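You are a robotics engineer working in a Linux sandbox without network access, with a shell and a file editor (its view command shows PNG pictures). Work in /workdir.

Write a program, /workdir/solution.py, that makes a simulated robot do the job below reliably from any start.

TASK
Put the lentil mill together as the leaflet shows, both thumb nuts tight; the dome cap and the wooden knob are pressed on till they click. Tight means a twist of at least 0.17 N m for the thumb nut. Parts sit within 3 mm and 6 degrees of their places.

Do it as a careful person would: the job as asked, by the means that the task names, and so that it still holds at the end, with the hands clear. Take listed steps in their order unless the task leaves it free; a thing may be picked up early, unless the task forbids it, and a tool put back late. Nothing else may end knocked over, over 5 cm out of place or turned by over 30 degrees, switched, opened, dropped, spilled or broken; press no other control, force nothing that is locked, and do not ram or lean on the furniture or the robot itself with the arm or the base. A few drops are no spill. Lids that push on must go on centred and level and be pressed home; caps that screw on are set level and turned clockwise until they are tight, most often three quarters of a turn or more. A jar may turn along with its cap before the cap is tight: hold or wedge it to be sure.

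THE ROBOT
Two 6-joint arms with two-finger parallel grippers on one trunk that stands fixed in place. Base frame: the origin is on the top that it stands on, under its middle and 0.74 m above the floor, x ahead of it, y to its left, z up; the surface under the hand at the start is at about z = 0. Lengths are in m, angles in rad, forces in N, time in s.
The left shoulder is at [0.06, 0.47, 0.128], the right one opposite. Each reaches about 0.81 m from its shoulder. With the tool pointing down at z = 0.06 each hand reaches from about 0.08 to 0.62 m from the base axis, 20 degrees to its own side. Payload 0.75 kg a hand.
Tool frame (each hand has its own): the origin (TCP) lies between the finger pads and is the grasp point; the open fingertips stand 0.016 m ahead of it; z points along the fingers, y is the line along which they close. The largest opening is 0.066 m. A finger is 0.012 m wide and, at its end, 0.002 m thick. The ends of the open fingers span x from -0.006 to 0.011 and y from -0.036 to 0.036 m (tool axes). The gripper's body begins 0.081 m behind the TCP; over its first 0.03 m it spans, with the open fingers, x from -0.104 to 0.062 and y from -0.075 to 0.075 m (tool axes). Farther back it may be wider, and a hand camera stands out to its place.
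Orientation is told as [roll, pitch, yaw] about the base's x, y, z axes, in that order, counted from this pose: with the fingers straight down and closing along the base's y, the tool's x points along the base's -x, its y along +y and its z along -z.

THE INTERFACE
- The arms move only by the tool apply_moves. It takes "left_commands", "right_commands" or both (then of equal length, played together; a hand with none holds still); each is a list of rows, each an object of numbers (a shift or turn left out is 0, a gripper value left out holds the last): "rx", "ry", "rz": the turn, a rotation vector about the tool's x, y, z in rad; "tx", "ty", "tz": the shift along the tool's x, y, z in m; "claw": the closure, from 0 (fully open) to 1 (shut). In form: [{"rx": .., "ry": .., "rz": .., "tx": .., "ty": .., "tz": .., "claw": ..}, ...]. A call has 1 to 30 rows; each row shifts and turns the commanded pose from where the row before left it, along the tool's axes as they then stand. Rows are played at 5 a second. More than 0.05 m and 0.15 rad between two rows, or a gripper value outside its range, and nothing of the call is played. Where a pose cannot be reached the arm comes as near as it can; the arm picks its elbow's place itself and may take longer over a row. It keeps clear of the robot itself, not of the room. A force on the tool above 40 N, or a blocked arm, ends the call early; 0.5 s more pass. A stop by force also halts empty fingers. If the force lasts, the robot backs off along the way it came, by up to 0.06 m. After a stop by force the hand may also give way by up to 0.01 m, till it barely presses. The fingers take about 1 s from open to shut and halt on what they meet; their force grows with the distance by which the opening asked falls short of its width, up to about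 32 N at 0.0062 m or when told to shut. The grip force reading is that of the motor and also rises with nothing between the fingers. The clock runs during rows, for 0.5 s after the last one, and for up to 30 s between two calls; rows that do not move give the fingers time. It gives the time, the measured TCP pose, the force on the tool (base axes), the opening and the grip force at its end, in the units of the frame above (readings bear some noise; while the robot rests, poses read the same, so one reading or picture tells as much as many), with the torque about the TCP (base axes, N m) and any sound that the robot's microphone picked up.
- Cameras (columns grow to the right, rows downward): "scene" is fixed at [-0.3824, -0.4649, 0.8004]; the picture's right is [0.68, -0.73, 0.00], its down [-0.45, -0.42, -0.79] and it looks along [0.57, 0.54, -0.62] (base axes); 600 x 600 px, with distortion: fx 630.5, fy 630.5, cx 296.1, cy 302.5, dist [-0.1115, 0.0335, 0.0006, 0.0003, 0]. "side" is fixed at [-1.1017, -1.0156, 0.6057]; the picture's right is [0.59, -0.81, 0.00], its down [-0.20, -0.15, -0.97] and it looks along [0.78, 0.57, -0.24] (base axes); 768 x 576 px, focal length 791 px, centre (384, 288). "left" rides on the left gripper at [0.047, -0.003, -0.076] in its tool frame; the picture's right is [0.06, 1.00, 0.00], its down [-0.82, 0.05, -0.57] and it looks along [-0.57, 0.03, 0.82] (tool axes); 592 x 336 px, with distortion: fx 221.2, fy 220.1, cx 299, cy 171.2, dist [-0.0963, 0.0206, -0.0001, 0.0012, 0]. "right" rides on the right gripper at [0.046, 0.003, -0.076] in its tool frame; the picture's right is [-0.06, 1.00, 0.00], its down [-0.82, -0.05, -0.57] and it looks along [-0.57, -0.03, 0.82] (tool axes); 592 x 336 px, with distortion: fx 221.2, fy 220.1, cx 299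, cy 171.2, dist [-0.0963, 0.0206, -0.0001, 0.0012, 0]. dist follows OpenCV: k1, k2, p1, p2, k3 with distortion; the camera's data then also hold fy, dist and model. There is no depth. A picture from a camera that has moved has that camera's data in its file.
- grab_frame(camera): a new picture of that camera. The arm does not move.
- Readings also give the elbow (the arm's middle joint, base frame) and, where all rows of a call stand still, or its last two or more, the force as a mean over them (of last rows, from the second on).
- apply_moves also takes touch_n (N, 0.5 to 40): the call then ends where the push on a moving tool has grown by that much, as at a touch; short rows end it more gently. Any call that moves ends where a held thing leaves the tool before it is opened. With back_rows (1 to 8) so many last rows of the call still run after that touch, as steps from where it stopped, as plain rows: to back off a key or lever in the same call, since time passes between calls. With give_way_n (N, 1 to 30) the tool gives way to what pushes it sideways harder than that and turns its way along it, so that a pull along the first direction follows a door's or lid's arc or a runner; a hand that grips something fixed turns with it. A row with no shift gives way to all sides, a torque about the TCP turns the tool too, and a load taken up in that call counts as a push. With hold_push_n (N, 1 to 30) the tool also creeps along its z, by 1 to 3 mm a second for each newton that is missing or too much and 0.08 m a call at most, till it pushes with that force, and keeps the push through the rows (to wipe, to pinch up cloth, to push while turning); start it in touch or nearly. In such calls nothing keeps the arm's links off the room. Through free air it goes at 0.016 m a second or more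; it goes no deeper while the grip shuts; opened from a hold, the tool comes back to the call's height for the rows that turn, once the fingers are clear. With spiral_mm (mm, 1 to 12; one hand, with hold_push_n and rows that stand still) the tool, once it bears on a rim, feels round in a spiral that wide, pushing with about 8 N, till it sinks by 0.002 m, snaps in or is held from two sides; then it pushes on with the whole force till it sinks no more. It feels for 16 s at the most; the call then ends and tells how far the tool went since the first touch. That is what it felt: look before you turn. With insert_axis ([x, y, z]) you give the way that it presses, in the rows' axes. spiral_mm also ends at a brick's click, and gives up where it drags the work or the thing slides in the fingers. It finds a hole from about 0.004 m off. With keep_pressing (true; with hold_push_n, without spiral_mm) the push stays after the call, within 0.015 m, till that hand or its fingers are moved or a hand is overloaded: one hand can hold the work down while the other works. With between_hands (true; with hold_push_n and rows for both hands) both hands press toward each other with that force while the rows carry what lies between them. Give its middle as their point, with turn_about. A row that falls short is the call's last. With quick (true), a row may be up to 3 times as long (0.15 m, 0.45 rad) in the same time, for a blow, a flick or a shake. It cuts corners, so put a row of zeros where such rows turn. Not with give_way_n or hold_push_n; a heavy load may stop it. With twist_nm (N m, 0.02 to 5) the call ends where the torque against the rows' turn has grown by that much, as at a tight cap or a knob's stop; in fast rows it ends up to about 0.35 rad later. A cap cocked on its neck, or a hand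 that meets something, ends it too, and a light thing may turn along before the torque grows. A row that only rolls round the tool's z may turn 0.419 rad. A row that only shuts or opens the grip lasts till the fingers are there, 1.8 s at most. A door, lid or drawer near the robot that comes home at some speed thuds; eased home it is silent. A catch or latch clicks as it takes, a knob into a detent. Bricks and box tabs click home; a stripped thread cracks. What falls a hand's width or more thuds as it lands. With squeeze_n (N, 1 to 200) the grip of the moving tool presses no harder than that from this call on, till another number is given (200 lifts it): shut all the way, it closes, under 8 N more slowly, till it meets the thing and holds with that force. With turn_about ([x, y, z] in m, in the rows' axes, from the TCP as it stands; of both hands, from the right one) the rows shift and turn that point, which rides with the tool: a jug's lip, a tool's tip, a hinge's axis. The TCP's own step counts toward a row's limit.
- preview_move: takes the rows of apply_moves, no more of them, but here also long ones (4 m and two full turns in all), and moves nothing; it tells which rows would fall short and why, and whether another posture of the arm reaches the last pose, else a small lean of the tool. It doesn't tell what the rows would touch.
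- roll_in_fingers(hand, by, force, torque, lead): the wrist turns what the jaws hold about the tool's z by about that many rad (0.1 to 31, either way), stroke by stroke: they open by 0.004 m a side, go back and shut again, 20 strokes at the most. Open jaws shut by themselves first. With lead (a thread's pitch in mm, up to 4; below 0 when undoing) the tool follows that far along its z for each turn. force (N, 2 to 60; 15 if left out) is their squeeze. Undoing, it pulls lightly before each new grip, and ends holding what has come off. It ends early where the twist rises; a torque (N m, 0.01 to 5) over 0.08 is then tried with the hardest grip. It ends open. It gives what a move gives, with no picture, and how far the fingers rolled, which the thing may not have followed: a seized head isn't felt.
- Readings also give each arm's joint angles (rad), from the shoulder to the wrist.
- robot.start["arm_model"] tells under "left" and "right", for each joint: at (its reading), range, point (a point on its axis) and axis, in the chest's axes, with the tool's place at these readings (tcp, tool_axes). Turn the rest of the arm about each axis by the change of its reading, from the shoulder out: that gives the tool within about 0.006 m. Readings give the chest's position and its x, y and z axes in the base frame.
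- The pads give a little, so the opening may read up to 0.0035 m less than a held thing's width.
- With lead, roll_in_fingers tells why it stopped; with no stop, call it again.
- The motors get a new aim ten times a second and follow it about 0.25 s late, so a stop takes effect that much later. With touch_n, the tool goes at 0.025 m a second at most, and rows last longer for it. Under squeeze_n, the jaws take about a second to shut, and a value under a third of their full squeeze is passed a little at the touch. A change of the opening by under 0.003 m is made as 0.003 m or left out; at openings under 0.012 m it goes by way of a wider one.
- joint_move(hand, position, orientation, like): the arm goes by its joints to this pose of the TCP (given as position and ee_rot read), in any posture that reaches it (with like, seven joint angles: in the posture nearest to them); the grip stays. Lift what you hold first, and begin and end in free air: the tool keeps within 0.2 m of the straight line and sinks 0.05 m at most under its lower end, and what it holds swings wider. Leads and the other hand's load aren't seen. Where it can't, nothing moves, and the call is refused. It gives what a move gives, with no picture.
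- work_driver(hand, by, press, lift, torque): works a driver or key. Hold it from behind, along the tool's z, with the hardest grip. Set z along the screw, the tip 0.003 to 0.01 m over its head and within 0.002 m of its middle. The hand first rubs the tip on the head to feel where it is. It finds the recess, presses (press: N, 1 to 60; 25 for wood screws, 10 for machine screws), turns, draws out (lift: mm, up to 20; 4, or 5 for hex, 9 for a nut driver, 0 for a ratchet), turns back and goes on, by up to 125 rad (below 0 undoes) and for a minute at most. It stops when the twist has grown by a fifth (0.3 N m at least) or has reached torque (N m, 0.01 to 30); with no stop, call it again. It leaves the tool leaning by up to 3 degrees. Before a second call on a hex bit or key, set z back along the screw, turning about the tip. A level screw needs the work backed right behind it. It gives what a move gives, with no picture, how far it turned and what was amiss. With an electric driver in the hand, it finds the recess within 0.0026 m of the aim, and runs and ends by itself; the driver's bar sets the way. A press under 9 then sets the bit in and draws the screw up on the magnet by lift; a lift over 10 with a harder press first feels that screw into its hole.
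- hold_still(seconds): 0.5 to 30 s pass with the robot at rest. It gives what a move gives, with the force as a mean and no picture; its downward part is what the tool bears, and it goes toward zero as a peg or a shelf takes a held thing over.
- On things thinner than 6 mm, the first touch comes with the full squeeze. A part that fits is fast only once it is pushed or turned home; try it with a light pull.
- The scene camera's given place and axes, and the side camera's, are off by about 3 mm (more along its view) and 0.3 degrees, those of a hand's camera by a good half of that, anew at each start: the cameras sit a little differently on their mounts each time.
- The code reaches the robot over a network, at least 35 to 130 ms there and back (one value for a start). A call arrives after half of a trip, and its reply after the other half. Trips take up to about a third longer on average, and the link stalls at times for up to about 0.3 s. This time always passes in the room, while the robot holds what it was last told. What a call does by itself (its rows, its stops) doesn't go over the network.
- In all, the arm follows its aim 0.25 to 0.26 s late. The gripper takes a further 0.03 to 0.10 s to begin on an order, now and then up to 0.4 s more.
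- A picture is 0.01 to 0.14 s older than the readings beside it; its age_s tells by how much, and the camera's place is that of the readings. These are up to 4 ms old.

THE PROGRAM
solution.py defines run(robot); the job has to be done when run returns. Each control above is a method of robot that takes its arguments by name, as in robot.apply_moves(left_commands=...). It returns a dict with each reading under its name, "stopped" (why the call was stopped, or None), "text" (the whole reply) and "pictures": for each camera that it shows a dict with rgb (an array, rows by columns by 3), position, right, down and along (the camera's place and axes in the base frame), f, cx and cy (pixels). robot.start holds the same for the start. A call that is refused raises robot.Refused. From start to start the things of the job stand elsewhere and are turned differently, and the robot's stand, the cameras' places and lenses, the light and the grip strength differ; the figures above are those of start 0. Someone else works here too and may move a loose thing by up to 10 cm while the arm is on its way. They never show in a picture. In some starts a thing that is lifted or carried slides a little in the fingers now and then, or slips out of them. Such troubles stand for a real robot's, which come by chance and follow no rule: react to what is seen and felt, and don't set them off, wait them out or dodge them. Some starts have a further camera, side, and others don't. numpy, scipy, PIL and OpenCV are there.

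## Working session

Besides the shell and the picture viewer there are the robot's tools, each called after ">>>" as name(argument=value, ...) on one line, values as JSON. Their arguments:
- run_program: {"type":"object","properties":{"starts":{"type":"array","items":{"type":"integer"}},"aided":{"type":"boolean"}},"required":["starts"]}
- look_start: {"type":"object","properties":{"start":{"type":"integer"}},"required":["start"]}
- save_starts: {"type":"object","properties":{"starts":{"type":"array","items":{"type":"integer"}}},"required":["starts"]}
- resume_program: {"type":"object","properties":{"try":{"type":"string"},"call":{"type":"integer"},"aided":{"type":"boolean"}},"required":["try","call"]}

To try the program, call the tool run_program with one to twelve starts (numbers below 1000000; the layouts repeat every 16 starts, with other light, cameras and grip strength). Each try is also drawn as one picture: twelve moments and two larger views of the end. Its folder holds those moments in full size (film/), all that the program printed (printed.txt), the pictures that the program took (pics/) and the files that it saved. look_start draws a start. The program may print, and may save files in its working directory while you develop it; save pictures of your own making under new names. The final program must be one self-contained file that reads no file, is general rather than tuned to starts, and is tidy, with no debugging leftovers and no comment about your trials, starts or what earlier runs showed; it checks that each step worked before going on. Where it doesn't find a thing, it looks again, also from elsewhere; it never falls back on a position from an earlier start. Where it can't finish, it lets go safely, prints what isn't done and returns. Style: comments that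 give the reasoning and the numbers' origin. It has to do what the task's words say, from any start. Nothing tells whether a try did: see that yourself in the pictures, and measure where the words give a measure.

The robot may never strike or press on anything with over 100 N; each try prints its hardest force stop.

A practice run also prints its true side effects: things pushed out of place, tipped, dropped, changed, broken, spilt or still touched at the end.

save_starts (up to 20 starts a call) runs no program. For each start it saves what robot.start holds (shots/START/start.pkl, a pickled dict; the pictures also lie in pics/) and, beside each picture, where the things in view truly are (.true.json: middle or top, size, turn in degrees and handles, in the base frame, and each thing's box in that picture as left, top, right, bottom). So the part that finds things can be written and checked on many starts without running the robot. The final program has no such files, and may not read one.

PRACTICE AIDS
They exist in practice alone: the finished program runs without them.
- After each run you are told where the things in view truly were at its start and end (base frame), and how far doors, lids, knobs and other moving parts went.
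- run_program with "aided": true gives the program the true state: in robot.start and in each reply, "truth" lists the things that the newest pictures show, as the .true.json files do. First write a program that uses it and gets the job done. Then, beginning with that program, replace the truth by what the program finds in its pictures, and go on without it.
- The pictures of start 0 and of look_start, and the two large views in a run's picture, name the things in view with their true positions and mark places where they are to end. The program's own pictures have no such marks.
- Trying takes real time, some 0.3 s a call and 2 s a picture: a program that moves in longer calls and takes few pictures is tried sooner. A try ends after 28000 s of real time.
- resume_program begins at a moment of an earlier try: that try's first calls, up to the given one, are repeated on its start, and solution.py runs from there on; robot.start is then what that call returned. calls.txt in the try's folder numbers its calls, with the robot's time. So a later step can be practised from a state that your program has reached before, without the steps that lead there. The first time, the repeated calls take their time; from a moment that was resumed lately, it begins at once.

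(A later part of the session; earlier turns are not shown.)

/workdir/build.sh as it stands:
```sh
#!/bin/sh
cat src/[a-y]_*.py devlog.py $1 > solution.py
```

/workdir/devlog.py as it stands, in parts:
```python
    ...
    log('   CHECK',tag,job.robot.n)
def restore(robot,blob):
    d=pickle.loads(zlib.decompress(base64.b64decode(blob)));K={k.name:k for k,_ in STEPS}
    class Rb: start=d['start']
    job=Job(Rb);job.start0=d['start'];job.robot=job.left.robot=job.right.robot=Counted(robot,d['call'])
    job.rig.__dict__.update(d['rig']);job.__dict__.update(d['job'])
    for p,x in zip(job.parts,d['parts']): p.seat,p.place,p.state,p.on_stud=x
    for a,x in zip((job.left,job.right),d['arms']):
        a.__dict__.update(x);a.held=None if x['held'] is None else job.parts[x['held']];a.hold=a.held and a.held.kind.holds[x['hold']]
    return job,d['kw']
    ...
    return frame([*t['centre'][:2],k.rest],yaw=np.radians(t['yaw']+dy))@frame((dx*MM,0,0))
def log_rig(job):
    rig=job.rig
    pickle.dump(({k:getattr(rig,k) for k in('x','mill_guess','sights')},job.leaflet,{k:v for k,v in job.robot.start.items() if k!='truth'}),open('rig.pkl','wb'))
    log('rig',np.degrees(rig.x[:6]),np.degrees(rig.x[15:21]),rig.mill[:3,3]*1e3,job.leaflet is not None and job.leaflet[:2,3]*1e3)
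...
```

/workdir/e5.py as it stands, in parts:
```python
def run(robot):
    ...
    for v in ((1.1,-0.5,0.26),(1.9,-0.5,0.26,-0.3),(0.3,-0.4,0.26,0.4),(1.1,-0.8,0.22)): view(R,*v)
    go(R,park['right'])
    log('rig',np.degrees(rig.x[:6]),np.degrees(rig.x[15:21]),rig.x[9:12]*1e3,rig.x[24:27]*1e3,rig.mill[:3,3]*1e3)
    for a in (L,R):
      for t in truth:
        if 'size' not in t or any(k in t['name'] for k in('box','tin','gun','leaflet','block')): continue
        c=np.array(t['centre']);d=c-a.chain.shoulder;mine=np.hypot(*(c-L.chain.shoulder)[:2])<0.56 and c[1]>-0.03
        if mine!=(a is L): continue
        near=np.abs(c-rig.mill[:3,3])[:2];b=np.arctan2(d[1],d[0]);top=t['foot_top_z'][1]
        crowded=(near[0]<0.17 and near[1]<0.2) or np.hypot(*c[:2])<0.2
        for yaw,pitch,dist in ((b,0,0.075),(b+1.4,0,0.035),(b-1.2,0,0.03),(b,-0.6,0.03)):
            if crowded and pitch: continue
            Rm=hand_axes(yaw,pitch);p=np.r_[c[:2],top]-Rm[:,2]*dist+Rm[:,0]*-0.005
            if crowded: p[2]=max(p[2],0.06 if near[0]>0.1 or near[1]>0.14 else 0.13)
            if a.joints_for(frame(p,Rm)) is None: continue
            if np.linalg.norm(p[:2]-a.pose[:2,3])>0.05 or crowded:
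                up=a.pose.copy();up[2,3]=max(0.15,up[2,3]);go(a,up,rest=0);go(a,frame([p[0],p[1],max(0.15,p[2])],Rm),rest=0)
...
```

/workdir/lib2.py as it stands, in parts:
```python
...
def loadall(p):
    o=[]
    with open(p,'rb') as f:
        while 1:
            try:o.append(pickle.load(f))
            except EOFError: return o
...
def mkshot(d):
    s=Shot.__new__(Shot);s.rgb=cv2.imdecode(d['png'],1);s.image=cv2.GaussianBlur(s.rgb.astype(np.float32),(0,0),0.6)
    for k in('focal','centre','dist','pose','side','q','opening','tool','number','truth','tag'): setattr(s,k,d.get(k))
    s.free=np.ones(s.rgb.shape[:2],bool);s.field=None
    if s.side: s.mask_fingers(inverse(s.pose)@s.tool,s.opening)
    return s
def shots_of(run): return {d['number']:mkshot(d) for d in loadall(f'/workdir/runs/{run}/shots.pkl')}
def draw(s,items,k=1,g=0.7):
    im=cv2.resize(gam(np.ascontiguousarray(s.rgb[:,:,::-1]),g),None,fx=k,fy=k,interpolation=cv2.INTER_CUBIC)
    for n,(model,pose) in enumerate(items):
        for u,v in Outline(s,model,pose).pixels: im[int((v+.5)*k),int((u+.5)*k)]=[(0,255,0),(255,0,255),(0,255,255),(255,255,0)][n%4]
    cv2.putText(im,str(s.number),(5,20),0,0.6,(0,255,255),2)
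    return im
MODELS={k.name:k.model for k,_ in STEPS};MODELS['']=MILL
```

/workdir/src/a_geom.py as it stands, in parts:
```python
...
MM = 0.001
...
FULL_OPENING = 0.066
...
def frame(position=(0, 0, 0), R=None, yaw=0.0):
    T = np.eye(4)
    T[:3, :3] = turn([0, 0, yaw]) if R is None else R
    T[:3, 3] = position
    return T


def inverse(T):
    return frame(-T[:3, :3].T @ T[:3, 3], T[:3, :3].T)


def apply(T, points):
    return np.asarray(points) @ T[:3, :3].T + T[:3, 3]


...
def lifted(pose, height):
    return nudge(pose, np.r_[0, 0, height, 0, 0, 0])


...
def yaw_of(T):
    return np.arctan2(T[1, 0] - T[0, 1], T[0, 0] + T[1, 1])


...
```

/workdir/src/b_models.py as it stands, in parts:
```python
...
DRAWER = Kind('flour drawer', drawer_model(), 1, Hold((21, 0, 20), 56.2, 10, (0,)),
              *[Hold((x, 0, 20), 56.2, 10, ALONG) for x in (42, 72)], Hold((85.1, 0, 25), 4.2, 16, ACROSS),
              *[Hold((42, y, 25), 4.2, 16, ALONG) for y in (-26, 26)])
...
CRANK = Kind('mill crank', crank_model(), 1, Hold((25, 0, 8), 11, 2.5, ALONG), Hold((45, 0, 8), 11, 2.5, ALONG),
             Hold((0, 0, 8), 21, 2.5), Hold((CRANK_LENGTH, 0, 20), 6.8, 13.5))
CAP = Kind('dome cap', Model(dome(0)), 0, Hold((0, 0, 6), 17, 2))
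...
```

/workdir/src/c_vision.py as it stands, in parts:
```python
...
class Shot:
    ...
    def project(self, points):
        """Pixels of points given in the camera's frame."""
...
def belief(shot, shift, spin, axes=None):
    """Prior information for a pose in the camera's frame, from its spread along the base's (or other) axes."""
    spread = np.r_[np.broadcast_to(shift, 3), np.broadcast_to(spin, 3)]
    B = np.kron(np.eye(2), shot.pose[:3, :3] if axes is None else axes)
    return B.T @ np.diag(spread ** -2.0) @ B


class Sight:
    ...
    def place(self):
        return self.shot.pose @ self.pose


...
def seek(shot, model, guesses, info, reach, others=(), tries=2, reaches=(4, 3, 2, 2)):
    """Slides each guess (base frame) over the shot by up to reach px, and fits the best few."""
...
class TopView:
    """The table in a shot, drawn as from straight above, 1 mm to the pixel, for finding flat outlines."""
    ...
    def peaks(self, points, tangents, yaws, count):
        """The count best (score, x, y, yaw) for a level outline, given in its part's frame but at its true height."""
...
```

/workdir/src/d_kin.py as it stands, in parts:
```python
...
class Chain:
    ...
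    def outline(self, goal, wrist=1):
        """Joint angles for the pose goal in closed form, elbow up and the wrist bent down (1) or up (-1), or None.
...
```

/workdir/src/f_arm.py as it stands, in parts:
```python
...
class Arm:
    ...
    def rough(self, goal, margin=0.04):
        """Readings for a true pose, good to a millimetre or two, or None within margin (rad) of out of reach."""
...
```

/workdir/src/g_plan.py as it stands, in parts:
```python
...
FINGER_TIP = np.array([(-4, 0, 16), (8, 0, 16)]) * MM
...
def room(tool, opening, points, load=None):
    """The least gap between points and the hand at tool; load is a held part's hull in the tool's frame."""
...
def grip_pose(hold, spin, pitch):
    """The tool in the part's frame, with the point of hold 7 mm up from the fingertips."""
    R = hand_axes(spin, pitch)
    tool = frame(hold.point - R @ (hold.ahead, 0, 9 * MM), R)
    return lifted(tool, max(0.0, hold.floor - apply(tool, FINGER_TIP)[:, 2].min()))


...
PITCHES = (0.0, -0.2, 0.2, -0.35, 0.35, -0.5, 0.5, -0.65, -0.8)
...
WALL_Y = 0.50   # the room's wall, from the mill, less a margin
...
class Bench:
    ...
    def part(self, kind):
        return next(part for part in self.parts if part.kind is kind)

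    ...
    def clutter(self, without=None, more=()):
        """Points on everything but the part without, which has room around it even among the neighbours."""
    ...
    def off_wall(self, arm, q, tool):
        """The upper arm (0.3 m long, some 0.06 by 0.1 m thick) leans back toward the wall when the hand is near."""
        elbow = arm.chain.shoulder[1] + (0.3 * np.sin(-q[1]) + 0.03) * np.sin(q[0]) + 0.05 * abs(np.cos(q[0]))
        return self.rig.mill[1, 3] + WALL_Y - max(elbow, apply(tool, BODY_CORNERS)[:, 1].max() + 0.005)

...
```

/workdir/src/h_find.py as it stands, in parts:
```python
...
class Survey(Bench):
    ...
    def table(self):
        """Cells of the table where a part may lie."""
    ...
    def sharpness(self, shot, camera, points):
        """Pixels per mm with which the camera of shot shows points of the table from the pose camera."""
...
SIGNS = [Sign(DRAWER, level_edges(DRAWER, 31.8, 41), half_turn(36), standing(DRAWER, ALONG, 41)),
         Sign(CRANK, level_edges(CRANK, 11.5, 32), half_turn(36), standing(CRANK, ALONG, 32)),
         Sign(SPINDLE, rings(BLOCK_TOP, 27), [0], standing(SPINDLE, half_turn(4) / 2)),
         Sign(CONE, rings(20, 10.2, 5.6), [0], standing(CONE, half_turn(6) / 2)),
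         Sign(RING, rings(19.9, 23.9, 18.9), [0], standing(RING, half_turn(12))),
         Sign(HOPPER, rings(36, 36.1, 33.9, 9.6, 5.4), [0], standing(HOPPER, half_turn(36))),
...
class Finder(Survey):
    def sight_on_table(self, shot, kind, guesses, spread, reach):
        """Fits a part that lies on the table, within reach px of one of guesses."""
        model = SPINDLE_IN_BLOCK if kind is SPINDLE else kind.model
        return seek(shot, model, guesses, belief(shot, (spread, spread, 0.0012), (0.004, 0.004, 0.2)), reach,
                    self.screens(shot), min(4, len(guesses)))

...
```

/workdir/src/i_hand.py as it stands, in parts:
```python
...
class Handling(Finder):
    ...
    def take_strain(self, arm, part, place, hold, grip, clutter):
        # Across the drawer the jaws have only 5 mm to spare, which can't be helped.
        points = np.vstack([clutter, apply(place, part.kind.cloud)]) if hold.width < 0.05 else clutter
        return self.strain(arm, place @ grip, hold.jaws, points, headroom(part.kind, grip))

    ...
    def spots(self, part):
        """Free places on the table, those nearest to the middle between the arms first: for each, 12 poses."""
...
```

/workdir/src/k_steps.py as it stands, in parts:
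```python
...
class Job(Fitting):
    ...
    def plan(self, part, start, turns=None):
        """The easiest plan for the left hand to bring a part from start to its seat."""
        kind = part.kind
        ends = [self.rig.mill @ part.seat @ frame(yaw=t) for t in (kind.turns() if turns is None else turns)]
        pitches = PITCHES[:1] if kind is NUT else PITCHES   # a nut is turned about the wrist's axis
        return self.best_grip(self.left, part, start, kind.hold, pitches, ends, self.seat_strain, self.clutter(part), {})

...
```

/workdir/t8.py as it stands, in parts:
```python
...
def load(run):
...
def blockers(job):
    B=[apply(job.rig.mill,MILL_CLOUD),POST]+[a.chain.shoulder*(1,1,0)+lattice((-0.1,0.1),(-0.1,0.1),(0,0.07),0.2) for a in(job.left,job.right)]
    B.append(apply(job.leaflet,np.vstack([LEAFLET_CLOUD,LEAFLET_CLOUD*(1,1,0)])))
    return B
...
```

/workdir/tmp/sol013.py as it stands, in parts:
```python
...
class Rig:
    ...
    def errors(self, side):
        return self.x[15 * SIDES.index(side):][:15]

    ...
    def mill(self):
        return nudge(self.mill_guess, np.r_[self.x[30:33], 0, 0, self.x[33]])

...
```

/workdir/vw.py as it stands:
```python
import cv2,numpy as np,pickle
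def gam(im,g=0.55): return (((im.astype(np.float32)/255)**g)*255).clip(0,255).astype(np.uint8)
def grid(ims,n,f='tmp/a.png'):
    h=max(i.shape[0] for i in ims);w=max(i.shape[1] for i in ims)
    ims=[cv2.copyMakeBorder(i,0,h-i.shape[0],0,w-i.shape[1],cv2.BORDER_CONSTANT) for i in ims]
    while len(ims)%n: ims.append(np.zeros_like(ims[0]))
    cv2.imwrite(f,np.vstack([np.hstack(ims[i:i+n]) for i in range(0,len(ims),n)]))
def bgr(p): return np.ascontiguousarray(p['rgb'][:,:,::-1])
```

View /workdir/tmp/a.png

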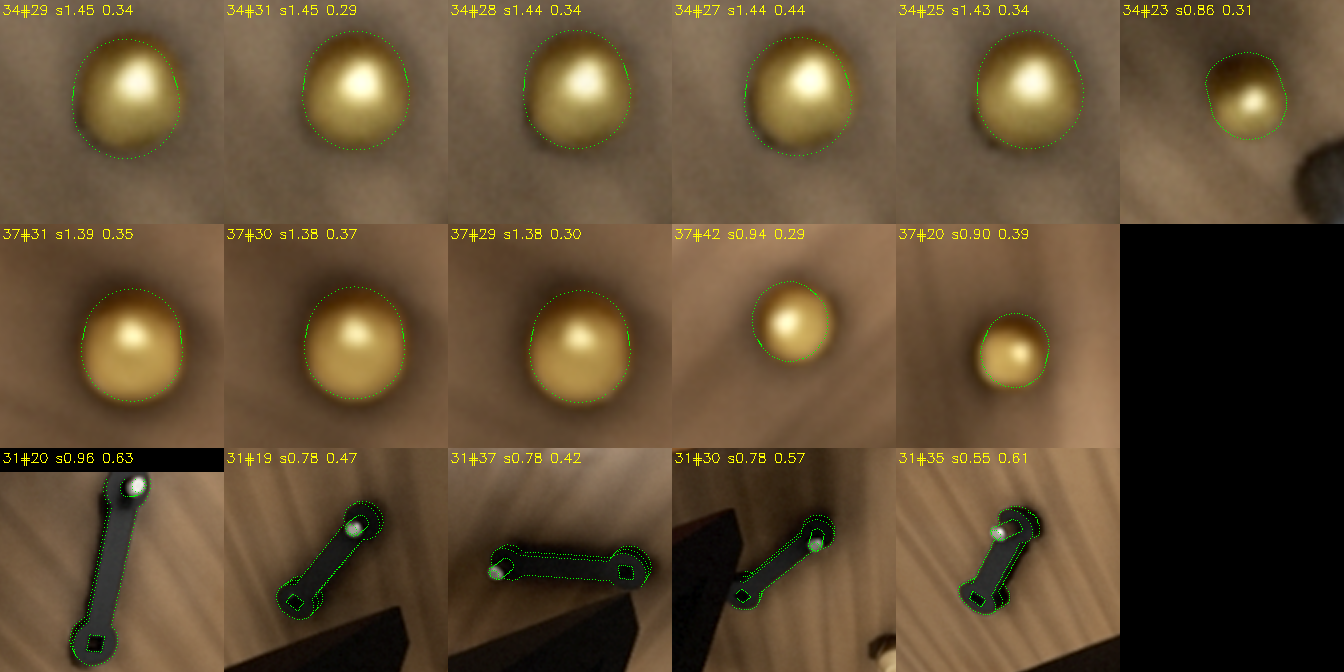

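```bash
cd /workdir && export OPENBLAS_NUM_THREADS=1 && cat > q4.py <<'E'
from t8 import *
job,T,truth=load('022_start31');P=[p for k,p in truth if k is CRANK][0];sign=SIGNS[1];y=job.rig.mill[1,3]
print(P[:2,3],np.degrees(yaw_of(P)))
for s in T:
    if s.number in(20,19,37,30):
        v=TopView(s,((0.0,y-0.43),(0.64,y+WALL_Y)),job.blockers())
        for pk,x,yy,yaw in v.peaks(*sign.outline,sign.yaws,3):
            z=job.sight_on_table(s,CRANK,[frame((x,yy,0),yaw=yaw)@p for p in sign.poses],0.004,3);print(s.number,'%.2f'%pk,round(x*1e3),round(yy*1e3),round(np.degrees(yaw)),z and '%.2f'%z.score)
E
python3 q4.py
cat > q5.py <<'E'
from t8 import *
runs=sorted(r[5:] for r in glob.glob('runs/02[012]_start*'))
def variant(s,name):
    rgb=cv2.GaussianBlur(s.rgb.astype(np.float32),(0,0),0.6);b=cv2.GaussianBlur(s.rgb.astype(np.float32),(0,0),0.9)
    y=(b[...,:2].mean(2)-b[...,2])/(b.mean(2)+20)
    if name=='rgb': return rgb
    if name=='c150': return np.dstack([150*y]*1+[0*y+60]*2).astype(np.float32)
    if name=='c300': return np.dstack([300*y-100]*1+[0*y+60]*2).astype(np.float32)
    if name=='mix': return np.dstack([250*y-80,b.mean(2)*0.7,0*y]).astype(np.float32)
for run in runs[int(sys.argv[1])::2]:
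    try: job,T,truth=load(run)
    except Exception as e: continue
    P=[p for k,p in truth if k is CAP][0];out=[];rng=np.random.default_rng(0)
    others=np.vstack([apply(p,k.cloud)[:,:2] for k,p in truth]);cells=job.table();cells=cells[cKDTree(others).query(cells[:,:2])[0]>0.04]
    for name in('rgb','c150','c300','mix'):
        tr=[];fa=[];rng=np.random.default_rng(0)
        for s in T:
            s.image=variant(s,name);s.field=None
            if job.sharpness(s,s.pose,apply(P,[(0,0,0.005)]))[0]>0.7:
                z=job.sight_on_table(s,CAP,[P],0.01,9);tr.append(z.score if z else 0)
            c=cells[job.sharpness(s,s.pose,cells)>0.7]
            for at in c[rng.permutation(len(c))[:2]]:
                z=seek(s,CAP.model,[frame(at*(1,1,0))],belief(s,(.02,.02,.0012),(.004,.004,.2)),14,(),1);fa.append(z.score if z else 0)
        out.append('%s %.2f/%.2f f%.2f'%(name,min(tr+[1]),np.mean(tr) if tr else 0,np.sort(fa)[-2]))
    print(run[-9:],len(tr),' | '.join(out),flush=True)
E
(timeout 550 python3 q5.py 0 > tmp/q50 2>&1 & timeout 550 python3 q5.py 1 > tmp/q51 2>&1; wait); cat tmp/q50 tmp/q51
```

```text
[ 0.401 -0.2  ] -143.0
19 0.43 380 -220 35 0.47
19 0.29 418 -303 10 0.14
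19 0.21 364 -93 85 0.19
20 0.44 379 -218 35 0.63
20 0.30 456 -325 130 0.23
20 0.20 429 -178 40 0.25
30 0.39 380 -219 40 0.57
30 0.22 453 -315 145 0.16
30 0.22 410 -310 20 0.15
37 0.26 379 -219 40 0.42
37 0.24 548 -228 95 0.23
37 0.20 242 -303 85 0.08
0_start16 1 rgb 0.51/0.51 f0.26 | c150 0.45/0.45 f0.14 | c300 0.59/0.59 f0.24 | mix 0.68/0.68 f0.28
0_start18 3 rgb 0.40/0.45 f0.29 | c150 0.52/0.57 f0.16 | c300 0.56/0.70 f0.27 | mix 0.57/0.71 f0.29
0_start20 1 rgb 0.69/0.69 f0.24 | c150 0.27/0.27 f0.11 | c300 0.37/0.37 f0.19 | mix 0.51/0.51 f0.23
0_start22 2 rgb 0.32/0.32 f0.25 | c150 0.35/0.39 f0.16 | c300 0.43/0.49 f0.25 | mix 0.57/0.57 f0.32
0_start24 2 rgb 0.44/0.47 f0.27 | c150 0.28/0.39 f0.15 | c300 0.41/0.53 f0.25 | mix 0.56/0.61 f0.27
0_start26 4 rgb 0.32/0.62 f0.27 | c150 0.42/0.55 f0.13 | c300 0.52/0.61 f0.18 | mix 0.54/0.66 f0.24
1_start16 19 rgb 0.05/0.10 f0.32 | c150 0.00/0.03 f0.20 | c300 0.01/0.05 f0.27 | mix 0.03/0.09 f0.30
0_start17 2 rgb 0.21/0.28 f0.25 | c150 0.38/0.41 f0.13 | c300 0.51/0.58 f0.24 | mix 0.52/0.58 f0.30
0_start19 2 rgb 0.41/0.45 f0.28 | c150 0.42/0.52 f0.26 | c300 0.57/0.65 f0.33 | mix 0.60/0.67 f0.36
0_start21 2 rgb 0.46/0.55 f0.26 | c150 0.41/0.43 f0.15 | c300 0.52/0.55 f0.24 | mix 0.68/0.69 f0.25
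0_start23 3 rgb 0.37/0.42 f0.17 | c150 0.46/0.57 f0.17 | c300 0.60/0.72 f0.20 | mix 0.60/0.72 f0.20
0_start25 2 rgb 0.37/0.42 f0.26 | c150 0.53/0.62 f0.12 | c300 0.61/0.71 f0.18 | mix 0.70/0.76 f0.24
0_start27 2 rgb 0.44/0.49 f0.29 | c150 0.51/0.58 f0.12 | c300 0.64/0.74 f0.23 | mix 0.70/0.74 f0.26
1_start19 4 rgb 0.34/0.40 f0.24 | c150 0.43/0.53 f0.14 | c300 0.56/0.66 f0.23 | mix 0.59/0.70 f0.32
2_start20 1 rgb 0.58/0.58 f0.24 | c150 0.38/0.38 f0.12 | c300 0.49/0.49 f0.22 | mix 0.63/0.63 f0.26
2_start29 2 rgb 0.51/0.56 f0.27 | c150 0.35/0.51 f0.14 | c300 0.47/0.59 f0.23 | mix 0.50/0.62 f0.27
2_start31 3 rgb 0.42/0.50 f0.25 | c150 0.32/0.37 f0.16 | c300 0.44/0.49 f0.23 | mix 0.49/0.54 f0.22
2_start34 9 rgb 0.29/0.35 f0.32 | c150 0.47/0.56 f0.18 | c300 0.50/0.69 f0.28 | mix 0.51/0.70 f0.38
2_start38 2 rgb 0.35/0.36 f0.29 | c150 0.51/0.52 f0.15 | c300 0.65/0.65 f0.26 | mix 0.66/0.67 f0.28
2_start42 4 rgb 0.41/0.65 f0.27 | c150 0.41/0.48 f0.14 | c300 0.46/0.55 f0.22 | mix 0.49/0.57 f0.33bash:  6825 Killed                     timeout 550 python3 q5.py 0 > tmp/q50 2>&1
```

```bash
cd /workdir && export OPENBLAS_NUM_THREADS=1 && cat > q6.py <<'E'
from t8 import *
from collections import defaultdict
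runs=[r for r in sorted(r[5:] for r in glob.glob('runs/02[02]_start*'))]
def variant(s,name):
    rgb=cv2.GaussianBlur(s.rgb.astype(np.float32),(0,0),0.6);b=cv2.GaussianBlur(s.rgb.astype(np.float32),(0,0),0.9)
    y=(b[...,:2].mean(2)-b[...,2])/(b.mean(2)+20)
    if name=='rgb': return rgb
    if name=='mix': return np.dstack([250*(y-np.median(y)),rgb.mean(2)*0.7]).astype(np.float32)
    if name=='mix2': return np.dstack([300*(y-np.median(y)),rgb.mean(2)*1.5]).astype(np.float32)
R=defaultdict(list)
for run in runs[int(sys.argv[1])::2]:
    try: job,T,truth=load(run)
    except Exception as e: continue
    T=T[:30]
    for name in('rgb','mix','mix2'):
        sc=defaultdict(list)
        for s in T:
            s.image=variant(s,name);s.field=None
            for i,(k,P) in enumerate(truth):
                if job.sharpness(s,s.pose,apply(P,k.cloud).mean(0,keepdims=True)*(1,1,.5))[0]>0.7 and len(sc[i])<3:
                    z=job.sight_on_table(s,k,[P],0.01,9)
                    if z and z.share>0.8: sc[i].append(z.score)
        for i,v in sc.items():
            if v: R[truth[i][0].name,name].append(np.mean(v))
    del T
pickle.dump(dict(R),open(f'tmp/q6{sys.argv[1]}.pkl','wb'))
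E
(timeout 560 python3 q6.py 0 & timeout 560 python3 q6.py 1; wait); python3 - <<'E'
import pickle,numpy as np
A,B=[pickle.load(open(f'tmp/q6{i}.pkl','rb')) for i in(0,1)]
for k in sorted({k for k,_ in A}):
    print(k.ljust(14),' | '.join(n+' '+' '.join('%.2f'%x for x in np.percentile(A[k,n]+B[k,n],(0,10,50))) for n in('rgb','mix','mix2')))
E
```

```text
cone burr      rgb 0.58 0.66 0.77 | mix 0.31 0.50 0.63 | mix2 0.49 0.58 0.75
dome cap       rgb 0.28 0.36 0.46 | mix 0.48 0.57 0.68 | mix2 0.42 0.55 0.69
flour drawer   rgb 0.49 0.51 0.57 | mix 0.43 0.48 0.53 | mix2 0.48 0.51 0.56
hopper         rgb 0.57 0.61 0.74 | mix 0.45 0.47 0.61 | mix2 0.53 0.56 0.71
mill crank     rgb 0.43 0.49 0.56 | mix 0.37 0.44 0.47 | mix2 0.43 0.48 0.54
ring burr      rgb 0.53 0.59 0.66 | mix 0.29 0.46 0.52 | mix2 0.54 0.57 0.63
spacer collar  rgb 0.51 0.62 0.80 | mix 0.44 0.48 0.67 | mix2 0.53 0.60 0.76
spindle        rgb 0.52 0.55 0.62 | mix 0.44 0.48 0.57 | mix2 0.54 0.55 0.64
thumb nut      rgb 0.42 0.60 0.70 | mix 0.38 0.58 0.70 | mix2 0.42 0.62 0.74
wooden knob    rgb 0.24 0.59 0.65 | mix 0.21 0.46 0.62 | mix2 0.23 0.56 0.65
```

```bash
cd /workdir && export OPENBLAS_NUM_THREADS=1 && cat > off.py <<'E'
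from lib2 import *
import zlib,base64,time
src=open('devlog.py').read();exec(src[src.index('def restore'):src.index('def log_rig')])
def Counted(r,n): return r
def job_at(run,call=None):
    D=loadall(f'runs/{run}/states.pkl');d=D[-1] if call is None else [x for x in D if x['call']==call][0]
    return restore(None,base64.b64encode(zlib.compress(pickle.dumps(d))))[0]
def why(job,arm,tool,opening,clutter,rise):
    q,above=arm.rough(tool),arm.rough(lifted(tool,rise))
    if q is None or above is None:
        o=arm.chain.outline(tool);return 'reach%s'%('' if o is None else np.round(o-job.rig.errors(arm.side)[:6],2))
    if min(job.off_wall(arm,q,tool),job.off_wall(arm,above,tool))<0: return 'wall'
    c=clutter[clutter[:,2]>apply(tool,FINGER_TIP)[:,2].min()-1.2*MM]
    return 'gap %.1f'%(1e3*min(room(lifted(tool,rise*s),opening,c) for s in(0,.5,1)))
E
cat > q7.py <<'E'
from off import *
for run in('022_start28','022_start29'):
    job=job_at(run);d=job.part(DRAWER);print(run,d.place[:2,3],np.degrees(yaw_of(d.place)),job.rig.mill[:2,3]);cl=job.clutter(d)
    for i,h in enumerate(DRAWER.holds):
        print(i,[[ '%.1f'%min(job.take_strain(a,d,d.place,h,grip_pose(h,s,p),cl) for s in h.spins) for p in PITCHES[:3]] for a in job.arms])
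    S=job.spots(d);print(len(S),[tuple((apply(s[0],DRAWER.middle)[:2]*1e3).astype(int).tolist()) for s in S])
    print([sum(np.isfinite(job.plan(d,p).strain) for p in s) for s in S].__repr__().replace('np.int64',''))
    print([(p.kind.name[-5:],*(p.place[:2,3]*1e3).astype(int).tolist()) for p in job.parts])
E
python3 q7.py
```

```text
022_start28 [0.128 0.162] -11.691448263574507 [0.351 0.067]
0 [['inf', 'inf', '0.0'], ['inf', 'inf', 'inf']]
1 [['0.0', '0.5', '0.0'], ['inf', 'inf', 'inf']]
2 [['0.0', '0.6', '0.0'], ['inf', 'inf', 'inf']]
3 [['0.0', '0.0', '0.0'], ['inf', 'inf', 'inf']]
4 [['inf', '0.5', '0.0'], ['inf', 'inf', 'inf']]
5 [['0.0', '0.6', '0.0'], ['inf', 'inf', 'inf']]
24 [(180, 100), (180, 60), (180, 140), (140, 120), (140, 160), (180, 180), (140, 80), (140, 200), (180, 220), (140, -79), (140, 240), (220, 220), (180, 260), (140, 280), (320, 240), (400, 280), (360, 260), (400, 240), (140, 320), (440, 240), (380, 320), (440, 280), (380, 360), (360, 400)]
[(0), (0), (0), (0), (0), (0), (0), (0), (0), (0), (0), (0), (0), (0), (0), (0), (0), (0), (0), (0), (0), (0), (0), (0)]
[('rawer', 128, 161), ('indle', 372, -79), (' burr', 466, -253), (' burr', 355, -157), ('opper', 239, 376), ('b nut', 474, 378), ('b nut', 221, -21), ('ollar', 454, -160), ('crank', 247, -72), ('e cap', 101, 1), (' knob', 158, -192)]
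022_start29 [0.175 0.154] 27.918098042184063 [0.342 0.069]
0 [['0.1', '0.3', '0.1'], ['inf', 'inf', 'inf']]
1 [['0.1', '0.2', '0.1'], ['inf', 'inf', 'inf']]
2 [['0.3', '0.2', '0.1'], ['inf', 'inf', 'inf']]
3 [['0.0', '0.0', '0.0'], ['inf', 'inf', 'inf']]
4 [['0.1', '0.2', '0.1'], ['inf', 'inf', 'inf']]
5 [['0.1', '0.2', '0.1'], ['inf', 'inf', 'inf']]
18 [(180, 80), (140, 80), (159, 120), (159, 160), (200, 120), (140, 40), (200, 160), (140, 200), (200, 200), (420, 260), (140, 400), (180, 420), (140, 360), (180, 380), (320, 420), (220, 420), (280, 420), (360, 420)]
[(0), (0), (0), (0), (0), (0), (0), (0), (0), (0), (0), (0), (0), (0), (0), (0), (0), (0)]
[('rawer', 174, 153), ('indle', 459, -80), (' burr', 412, -169), (' burr', 199, -41), ('opper', 260, 297), ('b nut', 486, 41), ('b nut', 454, 374), ('ollar', 150, -102), ('crank', 350, -126), ('e cap', 260, -93), (' knob', 464, -155)]
```

```bash
cd /workdir && export OPENBLAS_NUM_THREADS=1 && cat > q7.py <<'E'
from off import *
for run in('022_start28','022_start29'):
    job=job_at(run);d=job.part(DRAWER);cl=job.clutter(d);place=job.rig.mill@d.seat
    for p in PITCHES[:7]:
        g=grip_pose(DRAWER.hold,0,p);print(p,[why(job,job.left,place@frame((x,0,0))@g,FULL_OPENING,cl,0.04) for x in(-0.095,-0.04)])
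    print(np.degrees(job.rig.x[:6]))
E
python3 q7.py
```

```text
0.0 ['gap 39.1', 'gap -0.5']
-0.2 ['reach[ 1.31  0.38  1.74 -0.32  1.    1.44]', 'gap 7.7']
0.2 ['gap 31.9', 'gap -9.0']
-0.35 ['reach[ 1.38  0.37  1.78 -0.51  0.97  1.62]', 'gap 10.5']
0.35 ['gap 13.9', 'gap -10.8']
-0.5 ['reach[ 1.45  0.38  1.82 -0.71  0.97  1.82]', 'reach[ 1.32  0.41  1.76 -0.71  0.93  1.69]']
0.5 ['gap -2.6', 'gap -10.5']
[-2.203 -0.344  0.019  5.41  -0.685 -2.657]
0.0 ['gap 39.1', 'gap -0.5']
-0.2 ['reach[ 1.31  0.36  1.75 -0.27  0.97  1.41]', 'gap 7.7']
0.2 ['gap 31.9', 'gap -9.0']
-0.35 ['reach[ 1.38  0.35  1.79 -0.46  0.94  1.6 ]', 'gap 10.5']
0.35 ['gap 13.9', 'gap -10.8']
-0.5 ['reach[ 1.45  0.36  1.82 -0.65  0.95  1.79]', 'reach[ 1.31  0.4   1.77 -0.66  0.9   1.66]']
0.5 ['gap -2.6', 'gap -10.5']
[-0.96  -0.236  0.69   2.207  0.932  0.088]
```

```bash
cd /workdir && export OPENBLAS_NUM_THREADS=1 && cat > q8.py <<'E'
from lib2 import *
ims=[];seen=set()
for run in sorted(glob.glob('runs/02[012]_start*')):
    best={}
    with open(run+'/shots.pkl','rb') as f:
        while 1:
            try: d=pickle.load(f)
            except EOFError: break
            if not d['side']: continue
            for t in d['truth'] or []:
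                if t['name'] in MODELS and (t['tilt']>20 or t['name']=='spindle' and abs(t['centre'][2]-0.054)<0.002) and t['centre'][2]<0.06:
                    p=apply(inverse(d['pose']),t['centre']);k=(t['name'],t['tilt']//10)
                    u,v=p[:2]/p[2]*d['focal']+d['centre']
                    if p[2]>0.05 and 60<u<530 and 30<v<200 and not(v>110 and d['opening']<0.05) and (k not in best or np.linalg.norm(p)<best[k][0]): best[k]=(np.linalg.norm(p),d,t)
    for k,(dist,d,t) in best.items():
        s=mkshot(d);u,v=s.project(apply(inverse(s.pose),t['centre'])).astype(int);half=int(max(t['size'])*221/dist*0.8+8);im=draw(s,[],1,0.7)
        im=cv2.resize(cv2.copyMakeBorder(im,half,half,half,half,0)[v:v+2*half,u:u+2*half],(220,220),interpolation=cv2.INTER_CUBIC)
        cv2.putText(im,f"{run[6:8]}-{run[-2:]}#{s.number} {t['name'][-5:]} {t['tilt']}",(2,14),0,0.45,(0,255,255),1);ims.append(im);print(run[5:],s.number,t['name'],t['tilt'],t['centre'],t['size'],t['foot_top_z'],round(dist,2))
grid(ims,6)
E
python3 q8.py
```

```text
021_start16 118 wooden knob 127 [0.244, 0.178, 0.015] [0.027, 0.026, 0.029] [-0.007, 0.037] 0.15
021_start24 70 thumb nut 180 [0.457, 0.148, 0.008] [0.023, 0.024, 0.015] [0.0, 0.015] 0.23
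021_start24 77 thumb nut 90 [0.293, -0.069, 0.011] [0.023, 0.024, 0.015] [-0.005, 0.028] 0.23
021_start24 603 wooden knob 86 [0.153, 0.395, 0.013] [0.027, 0.026, 0.029] [-0.007, 0.032] 0.24
022_start38 42 spacer collar 90 [0.248, -0.005, 0.01] [0.02, 0.021, 0.01] [-0.003, 0.023] 0.15
022_start38 66 spindle 0 [0.14, 0.036, 0.054] [0.016, 0.016, 0.108] [0.0, 0.108] 0.18
022_start38 58 thumb nut 180 [0.176, -0.022, 0.008] [0.023, 0.024, 0.015] [0.0, 0.015] 0.23
022_start38 61 wooden knob 71 [0.334, -0.135, 0.012] [0.027, 0.026, 0.029] [-0.009, 0.033] 0.22
022_start41 61 spindle 0 [0.141, 0.02, 0.054] [0.016, 0.016, 0.108] [0.0, 0.108] 0.19
022_start41 53 wooden knob 180 [0.174, -0.074, 0.015] [0.027, 0.026, 0.029] [0.0, 0.029] 0.24
022_start41 55 mill crank 169 [0.228, -0.132, 0.007] [0.083, 0.021, 0.025] [-0.014, 0.027] 0.24
022_start42 57 spindle 0 [0.153, 0.019, 0.054] [0.016, 0.016, 0.108] [0.0, 0.108] 0.19
022_start65 43 dome cap 180 [0.215, -0.04, 0.007] [0.017, 0.017, 0.014] [0.0, 0.015] 0.1
022_start65 53 spindle 0 [0.181, -0.003, 0.054] [0.016, 0.016, 0.108] [0.0, 0.108] 0.19
022_start65 54 thumb nut 43 [0.199, 0.237, 0.01] [0.023, 0.024, 0.015] [-0.007, 0.027] 0.23
022_start65 63 wooden knob 180 [0.095, 0.042, 0.015] [0.027, 0.026, 0.029] [0.0, 0.029] 0.24
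```

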